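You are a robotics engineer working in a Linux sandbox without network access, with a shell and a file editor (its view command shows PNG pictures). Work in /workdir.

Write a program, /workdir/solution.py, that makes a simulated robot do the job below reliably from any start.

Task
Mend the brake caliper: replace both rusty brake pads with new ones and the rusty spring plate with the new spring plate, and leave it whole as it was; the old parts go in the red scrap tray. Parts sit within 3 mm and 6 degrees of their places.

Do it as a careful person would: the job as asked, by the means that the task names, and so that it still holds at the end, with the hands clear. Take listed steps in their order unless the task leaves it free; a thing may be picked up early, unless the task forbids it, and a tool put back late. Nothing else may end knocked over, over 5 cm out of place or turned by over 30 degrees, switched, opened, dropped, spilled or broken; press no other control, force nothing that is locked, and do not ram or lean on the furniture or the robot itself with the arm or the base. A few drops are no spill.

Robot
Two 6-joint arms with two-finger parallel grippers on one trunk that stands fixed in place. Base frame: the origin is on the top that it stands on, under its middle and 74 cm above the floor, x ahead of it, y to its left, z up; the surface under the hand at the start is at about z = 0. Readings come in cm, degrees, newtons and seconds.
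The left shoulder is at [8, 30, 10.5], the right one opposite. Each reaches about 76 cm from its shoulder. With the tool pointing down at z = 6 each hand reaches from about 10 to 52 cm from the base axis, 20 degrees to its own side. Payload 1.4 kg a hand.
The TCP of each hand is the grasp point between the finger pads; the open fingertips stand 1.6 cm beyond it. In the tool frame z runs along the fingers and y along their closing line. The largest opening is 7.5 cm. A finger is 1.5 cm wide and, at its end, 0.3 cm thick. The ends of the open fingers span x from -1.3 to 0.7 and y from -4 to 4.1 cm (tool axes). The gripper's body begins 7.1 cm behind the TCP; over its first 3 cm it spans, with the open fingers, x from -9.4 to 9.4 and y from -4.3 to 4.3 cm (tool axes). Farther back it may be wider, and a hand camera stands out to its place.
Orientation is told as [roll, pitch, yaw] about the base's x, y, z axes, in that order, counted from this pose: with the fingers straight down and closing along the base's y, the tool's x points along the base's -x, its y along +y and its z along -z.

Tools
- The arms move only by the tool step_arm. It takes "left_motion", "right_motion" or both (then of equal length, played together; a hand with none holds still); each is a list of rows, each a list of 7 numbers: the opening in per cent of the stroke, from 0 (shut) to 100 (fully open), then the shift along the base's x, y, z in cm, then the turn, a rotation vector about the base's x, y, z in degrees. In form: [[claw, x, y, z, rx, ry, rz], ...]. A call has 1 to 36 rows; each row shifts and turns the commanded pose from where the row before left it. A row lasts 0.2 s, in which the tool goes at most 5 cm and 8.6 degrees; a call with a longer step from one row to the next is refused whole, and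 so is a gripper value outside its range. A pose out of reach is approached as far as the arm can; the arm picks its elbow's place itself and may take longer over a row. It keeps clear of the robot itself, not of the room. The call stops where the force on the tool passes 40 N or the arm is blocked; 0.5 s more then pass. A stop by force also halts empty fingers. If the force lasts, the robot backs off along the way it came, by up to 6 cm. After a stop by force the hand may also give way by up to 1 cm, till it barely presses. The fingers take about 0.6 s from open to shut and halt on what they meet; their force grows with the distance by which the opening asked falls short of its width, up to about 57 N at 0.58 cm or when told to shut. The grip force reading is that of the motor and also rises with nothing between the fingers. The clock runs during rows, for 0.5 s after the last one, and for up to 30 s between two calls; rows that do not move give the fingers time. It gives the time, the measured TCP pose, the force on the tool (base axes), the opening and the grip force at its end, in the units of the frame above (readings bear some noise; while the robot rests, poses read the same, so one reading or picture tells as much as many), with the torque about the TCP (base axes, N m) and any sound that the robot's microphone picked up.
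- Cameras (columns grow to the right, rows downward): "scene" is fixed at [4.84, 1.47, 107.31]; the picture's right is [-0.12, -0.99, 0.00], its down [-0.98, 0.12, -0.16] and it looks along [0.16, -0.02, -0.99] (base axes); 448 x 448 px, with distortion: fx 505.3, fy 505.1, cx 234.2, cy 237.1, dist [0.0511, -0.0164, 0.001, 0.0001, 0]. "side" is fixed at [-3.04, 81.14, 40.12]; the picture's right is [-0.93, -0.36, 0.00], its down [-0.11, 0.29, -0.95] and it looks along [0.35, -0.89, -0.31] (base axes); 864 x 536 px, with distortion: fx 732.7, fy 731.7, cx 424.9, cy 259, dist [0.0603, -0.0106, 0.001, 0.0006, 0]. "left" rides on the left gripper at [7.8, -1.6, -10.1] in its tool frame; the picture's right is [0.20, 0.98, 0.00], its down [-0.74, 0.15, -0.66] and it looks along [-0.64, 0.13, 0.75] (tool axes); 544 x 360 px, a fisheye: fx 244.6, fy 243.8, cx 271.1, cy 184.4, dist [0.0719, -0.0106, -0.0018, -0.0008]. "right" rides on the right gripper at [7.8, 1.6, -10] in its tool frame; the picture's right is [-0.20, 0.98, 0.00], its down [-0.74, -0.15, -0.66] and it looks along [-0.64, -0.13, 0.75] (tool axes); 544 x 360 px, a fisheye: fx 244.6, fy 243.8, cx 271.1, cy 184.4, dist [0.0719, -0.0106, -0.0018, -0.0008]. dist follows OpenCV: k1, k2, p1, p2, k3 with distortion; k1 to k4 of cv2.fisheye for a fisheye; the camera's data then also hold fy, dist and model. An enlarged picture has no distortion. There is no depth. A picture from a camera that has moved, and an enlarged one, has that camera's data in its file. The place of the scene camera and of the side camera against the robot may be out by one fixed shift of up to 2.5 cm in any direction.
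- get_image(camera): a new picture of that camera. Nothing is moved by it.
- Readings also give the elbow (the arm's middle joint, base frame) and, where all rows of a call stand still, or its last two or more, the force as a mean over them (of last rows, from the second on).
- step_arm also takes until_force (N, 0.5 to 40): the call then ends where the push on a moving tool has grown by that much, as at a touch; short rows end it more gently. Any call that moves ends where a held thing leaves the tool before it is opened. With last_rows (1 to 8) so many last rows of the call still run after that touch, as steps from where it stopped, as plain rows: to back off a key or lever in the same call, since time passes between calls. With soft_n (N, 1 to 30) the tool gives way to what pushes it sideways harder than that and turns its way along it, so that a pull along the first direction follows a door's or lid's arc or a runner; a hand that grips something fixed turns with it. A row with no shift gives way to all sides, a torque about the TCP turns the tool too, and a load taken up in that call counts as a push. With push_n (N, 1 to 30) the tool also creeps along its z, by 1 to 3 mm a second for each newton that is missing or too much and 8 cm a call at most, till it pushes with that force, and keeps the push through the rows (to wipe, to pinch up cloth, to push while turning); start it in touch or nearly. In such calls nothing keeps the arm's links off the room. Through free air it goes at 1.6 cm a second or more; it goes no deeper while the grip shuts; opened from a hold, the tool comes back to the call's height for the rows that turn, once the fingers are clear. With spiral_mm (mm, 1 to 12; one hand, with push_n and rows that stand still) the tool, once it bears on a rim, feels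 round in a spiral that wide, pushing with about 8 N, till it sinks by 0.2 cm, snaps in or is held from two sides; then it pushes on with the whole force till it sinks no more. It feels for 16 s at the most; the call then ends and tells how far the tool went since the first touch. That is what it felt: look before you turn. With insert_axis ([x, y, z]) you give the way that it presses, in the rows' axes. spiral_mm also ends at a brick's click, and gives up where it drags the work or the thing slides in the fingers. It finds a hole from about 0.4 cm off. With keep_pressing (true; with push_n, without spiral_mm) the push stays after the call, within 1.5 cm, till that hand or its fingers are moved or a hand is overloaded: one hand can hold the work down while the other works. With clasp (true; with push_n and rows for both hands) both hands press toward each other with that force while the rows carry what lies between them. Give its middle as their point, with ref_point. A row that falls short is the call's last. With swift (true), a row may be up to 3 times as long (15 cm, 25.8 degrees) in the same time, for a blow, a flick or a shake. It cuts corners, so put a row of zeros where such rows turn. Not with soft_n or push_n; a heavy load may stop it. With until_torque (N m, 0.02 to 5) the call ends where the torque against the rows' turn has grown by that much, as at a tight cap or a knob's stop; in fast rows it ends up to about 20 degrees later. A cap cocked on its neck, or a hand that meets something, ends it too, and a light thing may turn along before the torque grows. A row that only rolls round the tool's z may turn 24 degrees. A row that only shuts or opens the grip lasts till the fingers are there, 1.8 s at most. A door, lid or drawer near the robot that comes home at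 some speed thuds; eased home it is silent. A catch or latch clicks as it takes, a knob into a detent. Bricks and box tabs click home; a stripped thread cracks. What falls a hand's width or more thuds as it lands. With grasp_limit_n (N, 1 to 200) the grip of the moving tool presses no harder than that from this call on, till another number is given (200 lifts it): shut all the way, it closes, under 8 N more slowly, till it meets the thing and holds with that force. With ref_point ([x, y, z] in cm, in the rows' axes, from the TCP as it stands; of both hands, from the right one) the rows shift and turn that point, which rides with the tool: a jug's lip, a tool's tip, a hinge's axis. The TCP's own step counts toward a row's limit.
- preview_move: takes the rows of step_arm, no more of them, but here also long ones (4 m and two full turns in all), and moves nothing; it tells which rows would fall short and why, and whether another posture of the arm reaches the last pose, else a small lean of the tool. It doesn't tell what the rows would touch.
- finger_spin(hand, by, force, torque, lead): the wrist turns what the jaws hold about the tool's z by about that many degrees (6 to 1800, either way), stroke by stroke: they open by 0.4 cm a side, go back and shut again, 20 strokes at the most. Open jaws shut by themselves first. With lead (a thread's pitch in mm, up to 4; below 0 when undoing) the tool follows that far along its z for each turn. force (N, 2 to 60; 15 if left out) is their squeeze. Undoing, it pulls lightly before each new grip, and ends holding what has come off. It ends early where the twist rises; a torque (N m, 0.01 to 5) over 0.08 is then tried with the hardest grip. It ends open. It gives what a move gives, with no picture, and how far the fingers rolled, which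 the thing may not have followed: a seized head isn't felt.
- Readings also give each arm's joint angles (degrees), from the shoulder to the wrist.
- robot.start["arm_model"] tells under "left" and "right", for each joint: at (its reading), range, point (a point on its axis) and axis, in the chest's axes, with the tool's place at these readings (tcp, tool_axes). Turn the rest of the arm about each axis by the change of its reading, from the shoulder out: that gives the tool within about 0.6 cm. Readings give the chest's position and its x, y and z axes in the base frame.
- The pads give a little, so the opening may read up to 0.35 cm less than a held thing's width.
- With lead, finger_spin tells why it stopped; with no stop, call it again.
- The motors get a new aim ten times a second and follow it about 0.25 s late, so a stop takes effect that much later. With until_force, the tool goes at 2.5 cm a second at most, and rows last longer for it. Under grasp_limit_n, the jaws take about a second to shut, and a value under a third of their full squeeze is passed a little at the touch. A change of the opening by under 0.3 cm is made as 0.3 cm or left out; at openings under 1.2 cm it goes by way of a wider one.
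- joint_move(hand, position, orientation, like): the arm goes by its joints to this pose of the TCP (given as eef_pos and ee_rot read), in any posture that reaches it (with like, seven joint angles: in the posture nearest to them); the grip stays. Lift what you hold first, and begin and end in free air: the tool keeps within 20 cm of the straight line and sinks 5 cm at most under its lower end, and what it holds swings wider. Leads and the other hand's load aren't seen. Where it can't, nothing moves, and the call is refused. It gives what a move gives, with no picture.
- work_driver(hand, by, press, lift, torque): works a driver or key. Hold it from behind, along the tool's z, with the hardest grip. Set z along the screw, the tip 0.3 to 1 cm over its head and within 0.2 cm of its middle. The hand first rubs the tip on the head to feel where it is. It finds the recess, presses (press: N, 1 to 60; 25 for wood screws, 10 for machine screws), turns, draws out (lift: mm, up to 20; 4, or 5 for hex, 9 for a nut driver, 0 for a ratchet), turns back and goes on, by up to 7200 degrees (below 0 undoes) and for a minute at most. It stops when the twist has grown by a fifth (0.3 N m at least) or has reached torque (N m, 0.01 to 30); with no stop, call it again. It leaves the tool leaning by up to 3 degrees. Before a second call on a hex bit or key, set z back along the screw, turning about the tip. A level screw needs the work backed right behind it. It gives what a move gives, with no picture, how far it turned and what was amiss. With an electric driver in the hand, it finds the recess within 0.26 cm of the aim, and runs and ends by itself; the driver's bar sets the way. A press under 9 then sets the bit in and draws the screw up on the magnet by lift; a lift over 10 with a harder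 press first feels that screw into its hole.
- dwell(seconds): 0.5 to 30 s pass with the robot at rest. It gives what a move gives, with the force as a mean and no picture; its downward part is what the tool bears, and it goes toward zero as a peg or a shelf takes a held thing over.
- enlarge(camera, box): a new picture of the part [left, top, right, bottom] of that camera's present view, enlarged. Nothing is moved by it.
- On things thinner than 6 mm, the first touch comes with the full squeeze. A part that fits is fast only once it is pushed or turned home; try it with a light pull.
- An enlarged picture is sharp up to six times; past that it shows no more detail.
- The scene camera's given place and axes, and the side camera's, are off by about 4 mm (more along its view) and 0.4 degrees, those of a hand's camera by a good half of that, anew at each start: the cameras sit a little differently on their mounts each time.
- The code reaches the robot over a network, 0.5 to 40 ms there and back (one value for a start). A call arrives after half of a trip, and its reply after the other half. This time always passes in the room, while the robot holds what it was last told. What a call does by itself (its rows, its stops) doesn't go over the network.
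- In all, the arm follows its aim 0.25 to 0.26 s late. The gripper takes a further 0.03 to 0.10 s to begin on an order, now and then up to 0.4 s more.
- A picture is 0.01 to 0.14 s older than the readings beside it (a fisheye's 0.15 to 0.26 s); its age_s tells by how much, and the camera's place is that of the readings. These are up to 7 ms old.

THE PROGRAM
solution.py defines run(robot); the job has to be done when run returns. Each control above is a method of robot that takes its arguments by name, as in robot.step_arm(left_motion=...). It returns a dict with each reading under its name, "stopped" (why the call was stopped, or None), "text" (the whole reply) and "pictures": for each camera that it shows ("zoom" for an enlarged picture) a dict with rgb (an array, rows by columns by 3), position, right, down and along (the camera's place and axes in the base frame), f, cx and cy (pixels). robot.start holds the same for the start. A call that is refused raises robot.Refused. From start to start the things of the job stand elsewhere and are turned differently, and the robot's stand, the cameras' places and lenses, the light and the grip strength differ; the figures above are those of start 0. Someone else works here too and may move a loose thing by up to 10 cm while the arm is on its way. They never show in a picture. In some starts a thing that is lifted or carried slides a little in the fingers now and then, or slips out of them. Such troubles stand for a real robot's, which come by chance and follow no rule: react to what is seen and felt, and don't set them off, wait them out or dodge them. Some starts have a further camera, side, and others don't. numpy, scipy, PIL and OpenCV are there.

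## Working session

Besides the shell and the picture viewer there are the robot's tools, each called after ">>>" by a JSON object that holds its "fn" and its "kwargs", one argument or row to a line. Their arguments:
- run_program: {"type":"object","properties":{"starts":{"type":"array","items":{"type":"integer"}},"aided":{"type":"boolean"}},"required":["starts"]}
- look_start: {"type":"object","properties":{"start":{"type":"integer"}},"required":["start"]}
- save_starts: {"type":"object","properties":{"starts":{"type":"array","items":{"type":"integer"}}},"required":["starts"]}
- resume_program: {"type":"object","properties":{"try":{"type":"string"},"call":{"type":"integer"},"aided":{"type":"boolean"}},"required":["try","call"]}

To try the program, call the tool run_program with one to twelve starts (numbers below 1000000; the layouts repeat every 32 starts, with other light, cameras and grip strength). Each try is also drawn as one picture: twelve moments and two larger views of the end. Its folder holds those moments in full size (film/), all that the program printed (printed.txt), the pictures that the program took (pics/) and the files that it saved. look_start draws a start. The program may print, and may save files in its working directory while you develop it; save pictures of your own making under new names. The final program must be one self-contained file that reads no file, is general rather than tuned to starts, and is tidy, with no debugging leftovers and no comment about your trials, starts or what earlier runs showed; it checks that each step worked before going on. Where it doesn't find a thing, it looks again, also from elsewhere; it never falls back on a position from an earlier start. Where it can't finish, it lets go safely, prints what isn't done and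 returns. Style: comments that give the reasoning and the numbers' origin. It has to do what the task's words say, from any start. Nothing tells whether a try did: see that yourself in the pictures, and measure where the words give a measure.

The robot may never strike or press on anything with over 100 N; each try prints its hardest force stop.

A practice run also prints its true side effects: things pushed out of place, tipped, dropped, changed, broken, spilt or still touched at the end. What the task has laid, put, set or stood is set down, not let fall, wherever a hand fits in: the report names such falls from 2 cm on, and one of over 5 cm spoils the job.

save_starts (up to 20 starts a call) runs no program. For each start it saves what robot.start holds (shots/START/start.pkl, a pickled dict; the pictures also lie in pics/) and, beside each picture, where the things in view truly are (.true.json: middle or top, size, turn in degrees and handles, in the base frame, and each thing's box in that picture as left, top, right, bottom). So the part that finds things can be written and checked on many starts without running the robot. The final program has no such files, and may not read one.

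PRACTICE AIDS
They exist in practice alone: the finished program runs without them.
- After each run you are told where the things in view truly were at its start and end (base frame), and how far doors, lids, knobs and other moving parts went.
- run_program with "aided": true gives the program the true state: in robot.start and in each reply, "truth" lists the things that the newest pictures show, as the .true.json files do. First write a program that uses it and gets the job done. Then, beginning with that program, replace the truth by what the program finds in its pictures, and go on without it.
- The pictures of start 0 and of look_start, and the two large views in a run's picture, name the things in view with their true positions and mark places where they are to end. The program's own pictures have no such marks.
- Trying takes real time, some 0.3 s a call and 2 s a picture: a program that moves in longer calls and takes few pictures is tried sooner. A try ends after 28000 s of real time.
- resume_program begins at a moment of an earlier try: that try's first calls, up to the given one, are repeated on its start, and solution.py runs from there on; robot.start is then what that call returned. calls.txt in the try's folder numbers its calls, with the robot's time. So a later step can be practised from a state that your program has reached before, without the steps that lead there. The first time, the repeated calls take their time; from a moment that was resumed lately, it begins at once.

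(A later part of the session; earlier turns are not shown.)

```bash
cd /workdir; cp -r src dev/src_036; dev/mk.sh src/*.py dev/state.py dev/dbg.py; (python3 dev/mock.py $(seq 0 31) > dev/mock_all.txt 2>&1 &) ; cat src/a_geom.py src/b_cam.py src/c_shape.py src/d_parts.py
```

```text
import collections
import contextlib
import copy
import itertools

import cv2
import numpy as np
from scipy import ndimage
from scipy.spatial import ConvexHull
from scipy.spatial.distance import cdist
from scipy.spatial.transform import Rotation


# ---------------------------------------------------------------------------
# Poses (4 x 4 matrices; cm and degrees)
# ---------------------------------------------------------------------------

DOWN = np.diag([-1.0, 1.0, -1.0])  # the tool's axes at roll = pitch = yaw = 0
CHANCE = np.random.default_rng(0)


def rot(v):
    """The matrix of a rotation vector."""
    return cv2.Rodrigues(np.radians(np.asarray(v, float)))[0]


def rvec(R):
    """The rotation vector of a matrix."""
    return np.degrees(Rotation.from_matrix(R[:3, :3]).as_rotvec())


def pose(p=(0, 0, 0), R=None):
    T = np.eye(4)
    T[:3, 3] = p
    if R is not None:
        T[:3, :3] = R
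    return T


def move(x=0.0, y=0.0, z=0.0):
    return pose((x, y, z))


def turn(x=0.0, y=0.0, z=0.0):
    return pose(R=rot((x, y, z)))


def flat(x, y, yaw, z=0.0):
    return pose((x, y, z), rot((0, 0, yaw)))


def inv(T):
    return pose(-T[:3, :3].T @ T[:3, 3], T[:3, :3].T)


def apply(T, P):
    return np.asarray(P, float) @ T[:3, :3].T + T[:3, 3]


def yaw_of(T):
    return np.degrees(np.arctan2(T[1, 0] - T[0, 1], T[0, 0] + T[1, 1]))


def norm(v):
    return float(np.linalg.norm(v))


def unit(v):
    v = np.asarray(v, float)
    return v / (np.linalg.norm(v, axis=-1, keepdims=True) + 1e-12)


def square(M):
    """The rotation nearest to a matrix of rounded axes."""
    u, _, v = np.linalg.svd(np.asarray(M, float))
    return u @ v


def gap(A, B):
    """Shift and turn (in the frame that both are given in) from pose A to pose B."""
    return np.r_[B[:3, 3] - A[:3, 3], rvec(B[:3, :3] @ A[:3, :3].T)]


def nudge(T, d):
    """Pose T after the shift and turn d, the inverse of gap."""
    return pose(T[:3, 3] + d[:3], rot(d[3:]) @ T[:3, :3])


def twist(d):
    return pose(d[:3], rot(d[3:]))


def tilt_of(T):
    return np.degrees(np.arccos(np.clip(T[2, 2], -1, 1)))


# ---------------------------------------------------------------------------
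# Pictures
# ---------------------------------------------------------------------------

class Picture:
    """A picture with its lens model; T is the camera's pose (x right, y down, z along)."""

    def __init__(self, data):
        self.rgb = np.ascontiguousarray(data["rgb"][..., :3])
        self.h, self.w = self.rgb.shape[:2]
        self.T = pose(data["position"], square(np.array([data["right"], data["down"], data["along"]]).T))
        self.f = np.array([data["f"], data.get("fy", data["f"])], float)
        self.c = np.array([data["cx"], data["cy"]], float)
        self.model = data.get("model")
        self.k = np.array(data.get("dist", [0] * 5), float)
        self._features = {}

    def _fisheye(self, t):
        t2, k = np.minimum(t * t, 2.5), self.k
        return 1 + t2 * (k[0] + t2 * (k[1] + t2 * (k[2] + t2 * k[3])))

    def pixels(self, X):
        """Where points, given in the camera's frame, appear."""
        if self.model == "fisheye":
            r = np.hypot(X[..., 0], X[..., 1]) + 1e-9
            t = np.arctan2(r, X[..., 2])
            return X[..., :2] * (t * self._fisheye(t) / r)[..., None] * self.f + self.c
        u = X[..., :2] / np.maximum(X[..., 2:], 1e-3)
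        if self.model:
            k, x, y = self.k, u[..., :1], u[..., 1:]
            r2 = np.minimum(x * x + y * y, 1.5)
            skew = np.concatenate([2 * k[2] * x * y + k[3] * (r2 + 2 * x * x),
                                   k[2] * (r2 + 2 * y * y) + 2 * k[3] * x * y], -1)
            u = u * (1 + r2 * (k[0] + r2 * (k[1] + r2 * k[4]))) + np.clip(skew, -0.02, 0.02)
        return u * self.f + self.c

    def project(self, P):
        return self.pixels(apply(inv(self.T), P))

    def rays(self, uv):
        """The unit directions, in the camera's frame, in which pixels look."""
        d = (np.asarray(uv, float) - self.c) / self.f
        if self.model == "fisheye":
            r = np.linalg.norm(d, axis=-1, keepdims=True) + 1e-9
            t = r
            for _ in range(7):
                t = r / self._fisheye(t)
            return np.concatenate([d / r * np.sin(t), np.cos(t)], -1)
        u, one = d, np.ones_like(d[..., :1])
        for _ in range(5 if self.model else 0):
            u = u + d - (self.pixels(np.concatenate([u, one], -1)) - self.c) / self.f
        return unit(np.concatenate([u, one], -1))

    def on_level(self, uv, z):
        """Where the pixels' rays meet the level plane at height z."""
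        d = self.rays(uv) @ self.T[:3, :3].T
        return self.T[:3, 3] + d * (z - self.T[2, 3]) / np.minimum(d[..., 2:], -1e-3)

    def inside(self, uv, border=3):
        ok = (uv[..., 0] > border) & (uv[..., 0] < self.w - 1 - border)
        ok &= (uv[..., 1] > border) & (uv[..., 1] < self.h - 1 - border)
        if self.model == "fisheye":  # the image circle ends just inside the picture's width
            ok &= np.linalg.norm(uv - self.c, axis=-1) < 0.48 * self.w
        return ok

    def features(self, blur):
        """Lightness, yellowness and redness; the last two hardly change with the light."""
        if blur not in self._features:
            rgb = cv2.GaussianBlur(self.rgb.astype(np.float32), (0, 0), blur)
            self._features[blur] = tint(rgb)
        return self._features[blur]


def tint(rgb):
    r, g, b = rgb[..., 0], rgb[..., 1], rgb[..., 2]
    mean = (r + g + b) / 3 + 20  # the 20 keeps the grain of dark parts down
    return np.stack([np.log(mean), (0.5 * (r + g) - b) / mean, (r - g) / mean], -1).astype(np.float32)


def sample(image, uv):
    """Bilinear lookup at an array (n, m, 2) of pixels."""
    uv = np.asarray(uv, np.float32)
    return cv2.remap(image, uv[..., 0], uv[..., 1], cv2.INTER_LINEAR, borderMode=cv2.BORDER_REPLICATE)


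def shoot(robot, camera, lens, T, points):
    """A new picture from a camera at pose T; given points, only the part of it around them, enlarged."""
    if points is None:
        return Picture(robot.get_image(camera=camera)["pictures"][camera])
    uv, size = lens.pixels(apply(inv(T), points)), np.array([lens.w, lens.h])
    low, high = np.clip(uv.min(0), 0, size), np.clip(uv.max(0), 0, size)
    side = np.clip((high - low).max() + 20, 100, 300)  # beyond six times, enlarging shows no more
    corner = np.clip((low + high - side) / 2, 0, size - side)
    box = [int(v) for v in (*corner, *(corner + side))]
    return Picture(robot.enlarge(camera=camera, box=box)["pictures"]["zoom"])


class Stand:
    """A camera that is fixed in the room; shift is by how much its place is off, once that is known."""

    def __init__(self, robot, name):
        self.robot, self.name, self.lens = robot, name, Picture(robot.start["pictures"][name])
        self.shift, self.aligned = np.eye(4), False

    def picture(self, points=None):
        pic = shoot(self.robot, self.name, self.lens, self.shift @ self.lens.T, points)
        pic.T = self.shift @ pic.T
        return pic


# ---------------------------------------------------------------------------
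# Shapes: unions of convex solids
# ---------------------------------------------------------------------------

# The materials and their typical colours; GREY is the bench and the robot.
GREY, YELLOW, NAVY, BLUE, RUST, BLACK, STEEL, WOOD, RED = range(9)
TINTS = tint(np.array([(120, 120, 120), (180, 130, 25), (50, 70, 115), (25, 85, 190), (125, 72, 52),
                       (30, 30, 30), (180, 180, 180), (205, 165, 110), (170, 45, 45)], np.float32))


class Shape:
    def __init__(self, solids):
        self.solids = solids
        planes, first, ends, sides, material, corners = [], [], [], [], [], []
        for stuff, points in solids:
            hull = ConvexHull(points)
            eq = hull.equations
            same = (np.abs(eq[:, None] - eq[None]).max(-1) < 1e-5).argmax(1)
            kept, face = np.unique(same, return_inverse=True)
            for i, simplex in enumerate(hull.simplices):
                for k, j in enumerate(hull.neighbors[i]):
                    if i < j and face[i] != face[j]:
                        ends.append(np.delete(simplex, k) + len(corners))
                        sides.append((face[i] + len(planes), face[j] + len(planes)))
            first.append(len(planes))
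            planes.extend(eq[kept])
            material.extend([stuff] * len(kept))
            corners.extend(points)
        self.planes, self.first = np.array(planes, np.float32), np.array(first)
        self.ends, self.sides = np.array(ends, int).reshape(-1, 2), np.array(sides, int).reshape(-1, 2)
        self.material, self.corners = np.array(material), np.array(corners, float)
        self.solid = np.repeat(np.arange(len(first)), np.diff(np.r_[first, len(planes)]))
        self.low, self.high = self.corners.min(0), self.corners.max(0)
        self.middle = (self.low + self.high) / 2
        self.radius = np.linalg.norm(self.corners - self.middle, axis=1).max()

    def outline(self, spacing):
        """Points along all edges, one to a cube of that size; they stand for the shape in clearance tests."""
        a, b = self.corners[self.ends[:, 0]], self.corners[self.ends[:, 1]]
        lines = [np.linspace(p, q, int(2 * norm(q - p) / spacing) + 2) for p, q in zip(a, b)]
        P = np.vstack([self.corners, *lines])
        return P[np.unique(np.floor(P / spacing), axis=0, return_index=True)[1]]

    def skin(self, count):
        """Points strewn evenly over the outer faces, with their normals and materials."""
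        faces = [(points[simplex], plane[:3], stuff) for stuff, points in self.solids for hull in [ConvexHull(points)]
                 for simplex, plane in zip(hull.simplices, hull.equations)]
        corners, normals, stuff = map(np.array, zip(*faces))
        area = np.cumsum(np.linalg.norm(np.cross(corners[:, 1] - corners[:, 0], corners[:, 2] - corners[:, 0]), axis=1))
        k = np.searchsorted(area, (np.arange(count) + 0.5) * area[-1] / count)
        P = np.einsum("nc,ncx->nx", CHANCE.dirichlet((1, 1, 1), count), corners[k])
        outer = self.distance(P + 0.05 * normals[k]) > 0
        return P[outer], normals[k][outer], stuff[k][outer]

    def cast(self, origin, dirs):
        """Distance to the first hit (inf for none) and the plane hit, for rays in the shape's frame."""
        depth, plane = np.full(len(dirs), np.inf), np.zeros(len(dirs), int)
        to = self.middle - origin
        along = dirs @ to
        near = np.flatnonzero((to @ to - along ** 2 < self.radius ** 2) & (along > -self.radius))
        height = (self.planes[:, :3] @ origin + self.planes[:, 3]).astype(np.float32)
        for i in range(0, len(near), 2000):
            part = near[i:i + 2000]
            rate = self.planes[:, :3] @ dirs[part].T.astype(np.float32)
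            rate[np.abs(rate) < 1e-7] = 1e-7
            t = -height[:, None] / rate
            into = np.where(rate < 0, t, -np.inf)
            enter = np.maximum.reduceat(into, self.first)
            leave = np.minimum.reduceat(np.where(rate > 0, t, np.inf), self.first)
            enter[(enter > leave) | (enter < 0)] = np.inf
            solid = enter.argmin(0)
            depth[part] = enter.min(0)
            plane[part] = np.where(self.solid[:, None] == solid, into, -np.inf).argmax(0)
        return depth, plane

    def distance(self, P):
        """A lower bound of the points' distance from the shape; negative inside it."""
        height = self.planes[:, :3] @ P.T + self.planes[:, 3:]
        return np.maximum.reduceat(height, self.first).min(0)


def block(stuff, x, y, z):
    return [(stuff, np.array([(a, b, c) for a in x for b in y for c in z], float))]


def plate(stuff, x, profile):
    """A convex profile of (y, z) points, drawn out along x."""
    return [(stuff, np.array([(a, b, c) for a in x for b, c in profile], float))]


def bevelled(stuff, x, y, z, bevel):
    """A block with its upper edges cut off."""
    top = block(stuff, (x[0] + bevel, x[1] - bevel), (y[0] + bevel, y[1] - bevel), z[1:])[0][1]
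    return [(stuff, np.vstack([block(stuff, x, y, (z[0], z[1] - bevel))[0][1], top]))]


def turned(stuff, rings, y, z, n=20):
    """A body of revolution about a line along x; rings are (x, radius)."""
    a = np.arange(n) * 2 * np.pi / n
    return [(stuff, np.vstack([np.c_[np.full(n, x), y + r * np.cos(a), z + r * np.sin(a)] for x, r in rings]))]


def mirrored(solids, *axes):
    for axis in axes:
        flip = np.where(np.arange(3) == axis, -1, 1)
        solids = solids + [(stuff, points * flip) for stuff, points in solids]
    return solids


def placed(solids, T):
    return [(stuff, apply(T, points)) for stuff, points in solids]


# ---------------------------------------------------------------------------
# The things of the job. Their sizes were measured in close-up pictures.
# The caliper's frame has its origin on the bench under its middle, x along the
# pins toward their heads, y along the pads and z up.
# ---------------------------------------------------------------------------

WALL_IN, WALL_OUT, WALL_TOP = 2.63, 4.0, 9.4  # the two walls that carry the pins
WINDOW, BRIDGE_TOP = 5.08, 9.0                # the bridges join the walls at y = +-WINDOW
DISC_TOP = 6.6
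PAD_HEIGHT, PAD_PLATE, PAD_TAB = 8.8, 0.5, 2.4
HANDLE_HEIGHT, HANDLE_WIDTH = 3.4, 1.6        # the bow on the spring plate
SHAFT, SHAFT_RADIUS = 8.5, 0.25               # a pin
HEAD, HEAD_RADIUS = 2.2, 0.63
TRAY_FLOOR, TRAY_RIM, TRAY_INSIDE = 0.4, 3.5, (10.2, 11.2)

# Where the parts sit in the caliper, and the new pads in their holder.
PAD_SEATS = [turn(z=a) @ move(2.57, 0, 2.8) for a in (0, 180)]
SPRING_SEAT = move(z=7.2)
PIN_SEATS = [move(WALL_OUT, y, 8.48) for y in (-3.8, 3.8)]
HOLDER_SEATS = [turn(z=a) @ move(3.56, 0, 0.4) for a in (0, 180)]


def caliper_solids():
    x = (WALL_IN, WALL_OUT)
    quarter = plate(YELLOW, x, [(2.9, 1), (5.2, 1), (7.2, 4), (7.2, 8.4), (6.2, WALL_TOP), (3.3, WALL_TOP), (2.9, 9)])
    quarter += plate(YELLOW, x, [(1.8, 1), (2.9, 1), (2.9, 6.3), (1.8, 4.8)])
    quarter += turned(YELLOW, [(WALL_OUT, 2.0), (5.45, 2.0), (6.1, 1.6)], 3.9, 4.1)
    quarter += turned(BLACK, [(WALL_OUT, 0.68), (4.45, 0.68)], 6.3, 6.6, 6)
    quarter += block(YELLOW, (1.08, WALL_IN), (WINDOW, 6.4), (1, 6.8))
    bridge = plate(YELLOW, (-WALL_IN, WALL_IN), [(WINDOW, 6.8), (7.2, 6.8), (7.2, 8.4), (6.6, BRIDGE_TOP),
                                                 (WINDOW + 0.3, BRIDGE_TOP), (WINDOW, BRIDGE_TOP - 0.3)])
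    return (bevelled(NAVY, (-8.5, 8.5), (-8.8, 8.8), (0, 1), 0.2) + mirrored(quarter, 0, 1) + mirrored(bridge, 1)
            + mirrored(block(YELLOW, x, (-1.8, 1.8), (1, 4.8)), 0) + block(GREY, (-1, 1), (-8, 8), (1, DISC_TOP)))


def pad_solids(stuff):
    """The origin is at the foot of the plate's back; the lining faces -x."""
    x, top = (-PAD_PLATE, 0), PAD_HEIGHT
    half = plate(stuff, x, [(1.2, 5.2), (1.8, 5.2), (1.2, 6)])
    half += plate(stuff, x, [(2.8, 5.2), (4.8, 5.2), (4.8, 6.2), (4.4, 6.6), (3.2, 6.6), (2.8, 6.2)])
    tab = plate(stuff, x, [(-1.2, 5.2), (1.2, 5.2), (1.2, top - 0.5), (0.7, top), (-0.7, top), (-1.2, top - 0.5)])
    return (block(stuff, x, (-5, 5), (0, 5.2)) + tab + mirrored(half, 1)
            + bevelled(GREY, (-1.5, -PAD_PLATE), (-4.7, 4.7), (0, 4.4), 0.13))


def spring_solids(stuff):
    """The origin is under the handle; the wings, which the pins hold down, lie along y."""
    half = block(stuff, (-1.95, 1.95), (0.78, 1.6), (0, 0.14))
    half += plate(stuff, (-0.9, 0.9), [(1.6, 0), (1.46, 0.14), (2.0, 0.88), (2.05, 0.74)])
    half += block(stuff, (-0.9, 0.9), (2.0, 4.9), (0.74, 0.88))
    half += block(stuff, (-0.9, 0.9), (0.66, HANDLE_WIDTH / 2), (0, HANDLE_HEIGHT))
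    return block(stuff, (-0.9, 0.9), (-0.66, 0.66), (HANDLE_HEIGHT - 0.14, HANDLE_HEIGHT)) + mirrored(half, 1)


def pin_solids():
    """The origin is on the axis where the head begins; the shaft points along -x."""
    return (turned(BLACK, [(0, HEAD_RADIUS), (HEAD - 0.2, HEAD_RADIUS), (HEAD, HEAD_RADIUS - 0.2)], 0, 0)
            + turned(STEEL, [(0, SHAFT_RADIUS), (0.45 - SHAFT, SHAFT_RADIUS), (-SHAFT, 0.04)], 0, 0))


def holder_solids():
    y = (-5.6, 5.6)
    return (block(WOOD, (-5, 5), y, (0, 0.4)) + block(WOOD, (-1.95, 1.95), y, (0.4, 2.35))
            + mirrored(block(WOOD, (3.7, 5), y, (0.4, 2.35)), 0))


def tray_solids():
    """Its walls are 0.8 cm thick and rounded at the top."""
    (a, b), arc = TRAY_INSIDE, np.radians(np.arange(0, 91, 22.5))
    half = [(0.4, 0), *zip(0.1 + 0.3 * np.cos(arc), TRAY_RIM - 0.3 + 0.3 * np.sin(arc))]

    def walls(along, out):
        profile = [(out + 0.4 + side * y, z) for side in (1, -1) for y, z in half]
        return mirrored(plate(RED, (-along - 0.5, along + 0.5), profile), 1)

    return block(RED, (-a, a), (-b, b), (0, TRAY_FLOOR)) + walls(a, b) + placed(walls(b, a), turn(z=90))


def finger_solids():
    """In the tool's frame, shut: a blade that flares away from the camera. Rows are z, x from, x to, thickness."""
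    cuts = [(1.6, -0.45, 0.7, 0.25), (0.3, -1.55, 0.8, 0.5), (-3.8, -5, 1.15, 2.2), (-5.3, -9.2, 1.5, 2.3)]
    rings = [[(x, y, z) for x in (x0, x1) for y in (0, thick)] for z, x0, x1, thick in cuts]
    return [(GREY, np.array(a + b, float)) for a, b in zip(rings, rings[1:])]


def palm_solids():
    """The rest of the hand: rail, housing, motor and the camera on its bracket."""
    return (block(GREY, (-9.4, 1.9), (-5.5, 5.5), (-7.1, -5.2)) + block(GREY, (-9.4, 1.9), (-4.3, 4.3), (-10.1, -7.1))
            + block(GREY, (-8, -0.4), (-3.8, 3.8), (-19, -10.1)))


CALIPER, HOLDER, TRAY, PIN = map(Shape, (caliper_solids(), holder_solids(), tray_solids(), pin_solids()))
OLD_PAD, NEW_PAD = Shape(pad_solids(RUST)), Shape(pad_solids(BLUE))
OLD_SPRING, NEW_SPRING = Shape(spring_solids(RUST)), Shape(spring_solids(STEEL))
HEADS = Shape(sum((placed(pin_solids()[:1], T) for T in PIN_SEATS), []))
FINGERS = [Shape(mirrored(finger_solids(), 1)[k:k + 3]) for k in (0, 3)]
PALM = Shape(palm_solids())
CAMERA = Shape(block(GREY, (0, 9.6), (-2.9, 2.9), (-13, -9.8)))
```

```bash
cd /workdir; cat src/d_things.py src/e_track.py src/f_chain.py
```

```text
# ---------------------------------------------------------------------------
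# How the things lie and how they are held
# ---------------------------------------------------------------------------

TIP = 1.6  # the fingertips stand this far beyond the TCP
STROKE = 7.5
UP = np.array([0.0, 0.0, 1.0])
# T is the tool's pose in the thing's frame; flaw ranks the hold among others, the firmest lowest;
# askew is the angle by which the thing is swung round as the fingers shut.
Grasp = collections.namedtuple("Grasp", "T thickness opening flaw askew", defaults=[0.0, 0.0])


def tool(p, yaw, lean=0.0):
    """A tool pose: the hand camera looks along 'yaw', and the fingers lean that way."""
    return pose(p, rot((0, 0, yaw)) @ rot((0, -lean, 0)) @ DOWN)


def grasps(point, depth, yaws, leans, thickness, opening):
    """Grasps from above, with the fingertips 'depth' beyond a point of the thing."""
    return [Grasp(tool(point, yaw, lean) @ move(z=depth - TIP), thickness, opening) for lean in leans for yaw in yaws]


def pinches(points, axis, thickness, depths, flaw):
    """Grasps from all sides, with the fingers closing along an axis of the thing."""
    across = (turn(z=90), turn(), turn(x=90))[axis]
    return [Grasp(pose(point) @ across @ grasp.T, thickness, min(thickness + 1.6, STROKE), flaw - 0.3 * depth)
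            for point in points for depth in depths
            for grasp in grasps((0, 0, 0), depth, (0, 180), range(0, 360, 15), thickness, None)]


def resting(shape, T):
    """Pose T, lifted or lowered until the shape touches the bench."""
    return move(z=-apply(T, shape.corners)[:, 2].min()) @ T


def centred(shape, T):
    """Pose T, shifted until the shape touches the bench with its middle over the origin."""
    return resting(shape, pose(-apply(T, shape.middle)) @ T)


class Thing:
    """offset is its pose in its carrier, the thing that it sits in, or else on the bench; None while not known."""

    rests = [np.eye(4)]               # how it can lie, the handiest way first
    twins = [np.eye(4), turn(z=180)]  # the turns that leave it as it was

    def __init__(self, name, shape, colour, carrier=None, offset=None, seat=None):
        self.name, self.shape, self.colour, self.points = name, shape, colour, shape.outline(0.7)
        self.carrier, self.offset, self.seat = carrier, offset, seat
        self.trail = collections.deque(maxlen=3)  # the last poses that it was taken from or lost at
        self.rests = [centred(shape, T) for T in self.rests]

    @property
    def T(self):
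        if self.carrier is None:
            return self.offset
        return None if self.carrier.T is None else self.carrier.T @ self.offset

    def put(self, T, carrier=None):
        self.carrier, self.offset = carrier, T if carrier is None else inv(carrier.T) @ T

    def middle(self):
        return apply(self.T, self.shape.middle)

    def spans(self, P):
        """Whether points are within its outline on the bench."""
        return (np.abs(apply(inv(self.T), P)[..., :2]) < self.shape.high[:2]).all(-1)


class Part(Thing):
    """A thing that the hand takes.

    weight (N) is from the arm's sag. way_out is its straight way from its seat. 'proper' grasps suit
    the caliper; 'makeshift' ones serve to move it from where no proper one can be had. lays are the
    ways to set it down: a resting pose, and a tip about its y from which it settles into that.
    """

    def shifts(self):
        """From its seat along its way out, about a centimetre apart."""
        return np.linspace(0 * UP, self.way_out, int(norm(self.way_out)) + 1)

    def lay(self, rest, tip):
        """Its pose as it is let go and as it comes to lie."""
        return resting(self.shape, self.rests[rest] @ turn(y=tip)), self.rests[rest]

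    def settled(self, T, level):
        """Pose T, or the resting pose on that level if T is as near to one as a fit's error."""
        for rest, twin in itertools.product(self.rests, self.twins):
            M = flat(*apply(T, self.shape.middle)[:2], yaw_of(T @ inv(rest @ twin)), level) @ rest @ twin
            if norm(gap(M, T)[3:]) < 4 and abs(apply(T, self.shape.middle)[2] - apply(M, self.shape.middle)[2]) < 0.6:
                return M
        return T

    def alike(self, T, to):
        """Of the poses that look like T, the one that is turned most like 'to'."""
        return max((T @ twin for twin in self.twins), key=lambda M: np.trace(to[:3, :3].T @ M[:3, :3]))


class Pad(Part):
    weight, way_out = 2.5, 7.4 * UP
    rests, twins = [np.eye(4), turn(y=-90), turn(y=90)], [np.eye(4)]
    lays = [(0, 0)] + [(rest, tip) for tip in (0, 38, -38, 46, -46) for rest in (1, 2)]
    # On the faces of the tab, down to the height of the ears.
    proper = grasps((-0.25, 0, 6.6), 0, (90, -90), (20, 25, 15, 30, 10), PAD_PLATE, 2.4)
    # On the tab's faces and edges, on an ear, on plate and lining, across the lining, and across it all.
    makeshift = (pinches([(-0.25, 0, 7.5)], 0, PAD_PLATE, (0.9,), 0)
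                 + pinches([(-0.25, 0, 7.2)], 1, PAD_TAB, (0.9, 0.4, 0.15, -0.1), 0)
                 + pinches([(-0.25, y, 5.7) for y in (-3.8, 3.8)], 0, PAD_PLATE, (0.7,), 0.6)
                 + pinches([(-0.75, y, 2.2) for y in (-3.2, 0, 3.2)], 0, 1.5, (0.6,), 0.2)
                 + pinches([(-1.0, 0, 2.2)], 2, 4.4, (0.1,), 0.3)
                 + pinches([(-0.25, y, 3.3) for y in (-3.8, 3.8)], 2, 6.6, (0.6, 0.1), 0.8))


class Spring(Part):
    weight, way_out = 0.4, 2.4 * UP
    rests = [np.eye(4), turn(y=108), turn(x=148.4)]  # upright, on its side, on the handle and a wing's end
    lays = [(rest, tip) for rest in (0, 1) for tip in (0, 15, -15, 30, -30)] + [(2, 0)]
    # On the handle. At a lean near 18 degrees the flared fingers have room between the pads' tabs.
    proper = grasps((0, 0, 1.9), 0, (0, 180), (18, 22, 14), HANDLE_WIDTH, 2.8)
    # On the handle's sides and edges, on a wing's edges, across both bars, and from the handle's top to the plate.
    makeshift = (pinches([(0, 0, 2.4)], 1, HANDLE_WIDTH, (0.5, 0), 0) + pinches([(0, 0, 2.4)], 0, 1.8, (0.5, 0), 0.3)
                 + pinches([(0, 3.7, 0.8)], 0, 1.8, (0.5, 0.2), 0.7)
                 + pinches([(-1.5, 0, 0.07)], 1, 3.2, (0.3, 0), 0.9)
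                 + pinches([(0, 0.6, HANDLE_HEIGHT / 2)], 2, HANDLE_HEIGHT, (0.5, 0), 1.2))


class Pin(Part):
    weight, way_out = 0.3, np.array([SHAFT, 0, 0])
    rests = [turn(y=-2.8)]  # on the rim of its head and the end of its shaft
    twins = [turn(x=roll) for roll in (0, 12, -12, 25, -25, 50, -50)]
    lays = [(0, tip) for tip in (0, 15, -15, 30, -30)]
    # On the head, with the shaft under the camera; the bench keeps the fingertips from going deeper.
    proper = grasps((1.4, 0, 0), 0.5, (0,), (7, 12), 2 * HEAD_RADIUS, 3.0)
    pulling = grasps((1.4, 0, 0), 0.9, (0,), (10, 15, 20), 2 * HEAD_RADIUS, 3.0)
    # On the head, on the shaft and, for narrow places, askew on the shaft.
    makeshift = (pinches([(1.1, 0, 0)], 1, 2 * HEAD_RADIUS, (0.5, 0.25), 0)
                 + pinches([(x, 0, 0) for x in (-1.5, -4, -6.5)], 1, 2 * SHAFT_RADIUS, (0.2,), 0.3)
                 + [g._replace(T=g.T @ turn(z=askew), flaw=1 + abs(askew) / 40, askew=askew)
                    for askew in (20, -20, 40, -40) for x in (-1.5, -4, -6.5)
                    for g in grasps((x, 0, 0), 0.2, (0, 180), (0, 15, -15), 2 * SHAFT_RADIUS, 2.0)])

    def alike(self, T, to):
        """It is round."""
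        y = unit(np.cross(to[:3, 2], T[:3, 0]))
        return pose(T[:3, 3], np.c_[T[:3, 0], y, np.cross(T[:3, 0], y)])


class Bench:
    """The things of the job; those that sit in no other have yet to be found."""

    def __init__(self):
        self.caliper, self.tray = Thing("caliper", CALIPER, YELLOW), Thing("tray", TRAY, RED)
        self.holder = Thing("pad holder", HOLDER, BLUE)
        self.pins = [Pin("pin", PIN, STEEL, self.caliper, T, T) for T in PIN_SEATS]
        self.old = [Spring("rusty spring plate", OLD_SPRING, RUST, self.caliper, SPRING_SEAT, SPRING_SEAT)]
        self.old += [Pad("rusty pad", OLD_PAD, RUST, self.caliper, T, T) for T in PAD_SEATS]
        self.pads = [Pad("new pad", NEW_PAD, BLUE, self.holder, *Ts) for Ts in zip(HOLDER_SEATS, PAD_SEATS)]
        self.spring = Spring("new spring plate", NEW_SPRING, STEEL, seat=SPRING_SEAT)
        self.things = [self.caliper, self.tray, self.holder, *self.pins, *self.old, *self.pads, self.spring]


# ---------------------------------------------------------------------------
# Fitting shapes to pictures by their edges
# ---------------------------------------------------------------------------

def cast(things, dirs):
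    """Depth, material and normal of what rays meet; things are (shape, pose in the camera's frame)."""
    depth, stuff, normal = np.full(len(dirs), np.inf), np.full(len(dirs), GREY), np.zeros((len(dirs), 3))
    for shape, T in things:
        d, plane = shape.cast(inv(T)[:3, 3], dirs @ T[:3, :3])
        hit = d < depth
        depth[hit], stuff[hit] = d[hit], shape.material[plane[hit]]
        normal[hit] = shape.planes[plane[hit], :3] @ T[:3, :3].T
    return depth, stuff, normal


class Edges:
    """Points along those edges of a shape that a picture should show."""

    def __init__(self, pic, shape, T, others=(), count=500):
        eye = inv(T)[:3, 3]
        facing = (shape.planes[:, :3] @ eye + shape.planes[:, 3] > 0)[shape.sides]
        normals = shape.planes[shape.sides, :3]
        sharp = (normals[:, 0] * normals[:, 1]).sum(1) < 0.88
        ends = shape.ends[(facing[:, 0] != facing[:, 1]) | (facing.all(1) & sharp)]
        # Cut the edges finely, then thin the pieces in view out to an even spacing in the picture.
        a, b = shape.corners[ends[:, 0]], shape.corners[ends[:, 1]]
        length = np.linalg.norm(b - a, axis=1)
        away = max(norm(eye - shape.middle) - 0.5 * shape.radius, 6.0)
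        pieces = np.ceil(length / max(3 * away / pic.f[0], 0.04)).astype(int)
        edge = np.repeat(np.arange(len(ends)), pieces)
        share = (np.arange(len(edge)) - np.repeat(np.cumsum(pieces) - pieces, pieces) + 0.5) / pieces[edge]
        step = (b - a)[edge]
        P = a[edge] + step * share[:, None]
        X = apply(T, P)
        uv = pic.pixels(X)
        tangent = pic.pixels(apply(T, P + step / pieces[edge, None])) - uv
        size = np.linalg.norm(tangent, axis=1) * (pic.inside(uv, 5) & (X[:, 2] > 1))
        spacing = max(size.sum() / (2.2 * count), 2.5)
        keep = np.flatnonzero(np.diff(np.floor(np.r_[0, np.cumsum(size)] / spacing)) > 0)
        P, X, uv, across = P[keep], X[keep], uv[keep], unit(tangent[keep, ::-1] * (1, -1))
        # An edge shows where nothing hides it and the two sides of it differ.
        things, far = [(shape, T), *others], np.linalg.norm(X, axis=1)
        side = max(0.6, 0.02 * pic.f[0] / away)
        d0, s0, n0 = cast(things, pic.rays(uv - side * across))
        d1, s1, n1 = cast(things, pic.rays(uv + side * across))
        near = np.minimum(d0, d1)
        jump = np.maximum(d0, d1) > near + 0.5
        shows = (np.abs(near - far) < 0.1 + 5 * side * far / pic.f[0])
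        shows &= jump | (s0 != s1) | ((n0 * n1).sum(1) < 0.88)
        self.P, self.uv, self.across = P[shows], uv[shows], across[shows]
        self.change, self.spacing = TINTS[s1[shows]] - TINTS[s0[shows]], spacing
        self.worth = np.where((s0 == RED) & (s1 == RED), 0.3, 1.0)[shows]  # the tray's inner edges are round and faint

    def strength(self, slope):
        """How well slopes (point, place, feature) across the edges suit the materials beside them."""
        hue = self.change[:, 1:]
        coloured = np.linalg.norm(hue, axis=1) > 0.25
        along = (slope[..., 1:] * unit(hue)[:, None].astype(np.float32)).sum(-1)
        light = np.abs(slope[..., 0])
        # Between colours, the hue must change the right way; elsewhere any change counts.
        by_hue = np.maximum(along + 0.25 * light, 0)
        by_light = np.sqrt(light ** 2 + 0.3 * (slope[..., 1:] ** 2).sum(-1))
        return np.where(coloured[:, None], by_hue, 0.8 * by_light)

    def candidates(self, pic, reach, blur):
        """The offsets (pixels) and weights of the likely edges across each point."""
        step = max(0.5, blur / 2)
        at = np.arange(-np.ceil(reach / step) - 2, np.ceil(reach / step) + 3) * step
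        line = self.uv[:, None] + at[None, :, None] * self.across[:, None]
        aside = (self.across[:, ::-1] * (1, -1) * min(0.33 * self.spacing, 3))[:, None]
        image = pic.features(blur)
        profile = sum(sample(image, line + k * aside) for k in (-1, 0, 1)) / 3
        s = self.strength((profile[:, 2:] - profile[:, :-2]) * (1.25 * (blur + 0.5) / step))
        left, mid, right = s[:, :-2], s[:, 1:-1], s[:, 2:]
        peak = (mid > left) & (mid >= right) & pic.inside(line[:, 2:-2], 1)
        offset = at[2:-2] + step * 0.5 * (left - right) / np.minimum(left - 2 * mid + right, -1e-9)
        weight = np.where(peak, mid ** 2 / (mid ** 2 + 0.12 ** 2), 0)
        best = np.argsort(-weight, axis=1)[:, :6]
        return np.take_along_axis(np.where(peak, offset, 0), best, 1), np.take_along_axis(weight, best, 1)

    def rates(self, pic, T):
        """Pixels by which each edge goes across itself per unit of the six shifts and turns of pose T."""
        base = pic.pixels(apply(T, self.P))
        moved = [pic.pixels(apply(T @ twist(d), self.P)) - base for d in np.eye(6) * 0.01]
        return np.stack([(m * self.across).sum(1) for m in moved], 1) / 0.01

    def best_shift(self, pic, reach, blur):
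        """The shift in the picture that lays the most edges on seen ones."""
        image, across = pic.features(blur), self.across.astype(np.float32)
        gx, gy = (cv2.Sobel(image, cv2.CV_32F, k, 1 - k) * (0.31 * (blur + 0.5)) for k in (1, 0))
        a = np.arange(-np.ceil(reach / blur), np.ceil(reach / blur) + 1) * blur
        shifts = np.stack(np.meshgrid(a, a), -1).reshape(-1, 2)
        uv = self.uv[:, None] + shifts
        s = self.strength(sample(gx, uv) * across[:, :1, None] + sample(gy, uv) * across[:, 1:, None]) ** 2
        score = np.average(s / (s + 0.15 ** 2) * pic.inside(uv), 0, self.worth)
        return shifts[score.argmax()], score.max()


def doubt(sizes, about=np.eye(4)):
    """The covariance of a pose whose shifts and turns have these doubts in the frame 'about' of its own."""
    R, A = about[:3, :3], np.zeros((6, 6))
    A[:3, :3] = A[3:, 3:] = R
    A[:3, 3:] = np.radians(np.cross(about[:3, 3], R.T).T)
    return A @ np.diag(np.square(sizes)) @ A.T


class Fit:
    """A shape's pose T, as fitted to a picture from a guess.

    slack: how far off (cm) the guess may be. prior: the covariance of the guess in the shape's own
    six shifts and turns. others: (shape, pose) of what may hide it or lie behind it.
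    score is the share of its edges that the picture shows; spread the covariance of the pose.
    """

    def __init__(self, pic, shape, guess, others, slack, prior):
        self.T, self.score, self.count, self.spread = guess, 0.0, 0, prior
        first = T = inv(pic.T) @ guess
        others = [(s, inv(pic.T) @ M) for s, M in others]
        scale = pic.f[0] / norm(apply(T, shape.middle))
        finest = max(1.0, 0.025 * scale)  # the models are true to about 0.025 cm
        width, stiffness = max(0.5 * slack * scale, finest), np.linalg.inv(self.spread)
        if width > 4 * finest:
            edges, blur = Edges(pic, shape, T, others, 300), max(1.5, width / 8)
            if len(edges.P) < 12:
                return
            shift, _ = edges.best_shift(pic, 2 * width, blur)
            middle = edges.P.mean(0)
            rate = (pic.pixels(apply(T, middle + 0.01 * np.eye(3))) - pic.pixels(apply(T, middle))).T / 0.01
            gain = self.spread[:3, :3] @ rate.T
            T = T @ pose(gain @ np.linalg.solve(rate @ gain + np.eye(2), shift))
            width = max(3 * blur, 2 * finest)
        for w in np.geomspace(width, finest, 2 + int(2 * np.log(width / finest))):
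            edges = Edges(pic, shape, T, others, 800)
            if len(edges.P) < 12:
                return
            offset, weight = edges.candidates(pic, 2.5 * w, round(max(0.7, w / 3), 1))
            J, x, strayed = edges.rates(pic, T), np.zeros(6), gap(np.eye(4), inv(first) @ T)
            for k in range(6):
                like = weight * np.exp(-0.5 * ((offset - (J @ x)[:, None]) / (w * (1 - 0.07 * k))) ** 2)
                total = like.sum(1)
                seen = (like * offset).sum(1) / (total + 1e-9)
                belief = total / (total + 0.15) / (10 * w * w)  # some ten neighbours err together
                H = J.T @ (J * belief[:, None]) + stiffness
                x = np.linalg.solve(H, J.T @ (belief * seen) - stiffness @ strayed)
            T = T @ twist(x)
        self.T, self.count, self.spread = pic.T @ T, len(J), np.linalg.inv(H)
        self.score = np.average(like.max(1), weights=edges.worth)


# ---------------------------------------------------------------------------
# An arm's geometry
# ---------------------------------------------------------------------------

JOINTS = [0, 1, 3, 4, 5, 6]  # the third of the seven readings is no joint


def read_pose(reply, side):
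    R = Rotation.from_euler("xyz", reply[side + "_ee_rot"], degrees=True).as_matrix()
    return pose(reply[side + "_eef_pos"], R @ DOWN)


class Chain:
    def __init__(self, start, side):
        model, chest = start["arm_model"][side], pose(start["chest position"], square(np.array(start["chest axes"]).T))
        self.home = np.array(model["at"])[JOINTS]
        self.low, self.high = np.array(model["range"])[JOINTS].T
        self.low[2] = 30  # the elbow is straight at 14 degrees, and near there the robot's rows fall short
        self.points = apply(chest, np.array(model["point"])[JOINTS])
        self.axes = unit(np.array(model["axis"])[JOINTS]) @ chest[:3, :3].T
        self.rest = chest @ pose(model["tcp"], square(np.array(model["tool_axes"]).T))
        self.base = self.points[0]

    def mounted(self, M, zero):
        """The same arm on a mount that is off by M, with joints that read less than they are by 'zero'."""
        other = copy.copy(self)
        other.points, other.axes, other.rest = apply(M, self.points), self.axes @ M[:3, :3].T, M @ self.rest
        other.low, other.high = self.low + zero, self.high + zero
        return other

    def walk(self, q):
        """The tool's pose, and each joint's point and axis, at joint angles q."""
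        R, p, points, axes = np.eye(3), np.zeros(3), [], []
        for point, axis, angle in zip(self.points, self.axes, q - self.home):
            points.append(R @ point + p)
            axes.append(R @ axis)
            R = R @ rot(axis * angle)
            p = points[-1] - R @ point
        return pose(p, R) @ self.rest, np.array(points), np.array(axes)

    def forward(self, q):
        return self.walk(q)[0]

    def margin(self, q):
        return np.minimum(q - self.low, self.high - q).min()

    def solve(self, T, q=None):
        """Joint angles for pose T, and their least distance from a limit (very low if out of reach)."""
        if q is None:
            q = self.home.copy()
            to, was = T[:3, 3] - 24 * T[:3, 2] - self.base, self.rest[:3, 3] - self.base
            q[0] += np.degrees(np.arctan2(to[1], to[0]) - np.arctan2(was[1], was[0])) * self.axes[0, 2]
        q = np.array(q, float)
        for _ in range(30):
            F, points, axes = self.walk(q)
            d = gap(F, T)
            miss = np.r_[d[:3], 20 * np.radians(d[3:])]  # a radian counts as the hand's length
            if norm(miss) < 0.005:
                q -= 360 * np.round((q - (self.low + self.high) / 2) / 360)
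                return q, self.margin(q)
            J = np.vstack([np.cross(axes, F[:3, 3] - points).T, 20 * axes.T])
            step = np.degrees(np.linalg.solve(J.T @ J + 0.3 * np.eye(6), J.T @ miss))
            q += step * min(1, 30 / np.abs(step).max())
        return q, -90.0
```

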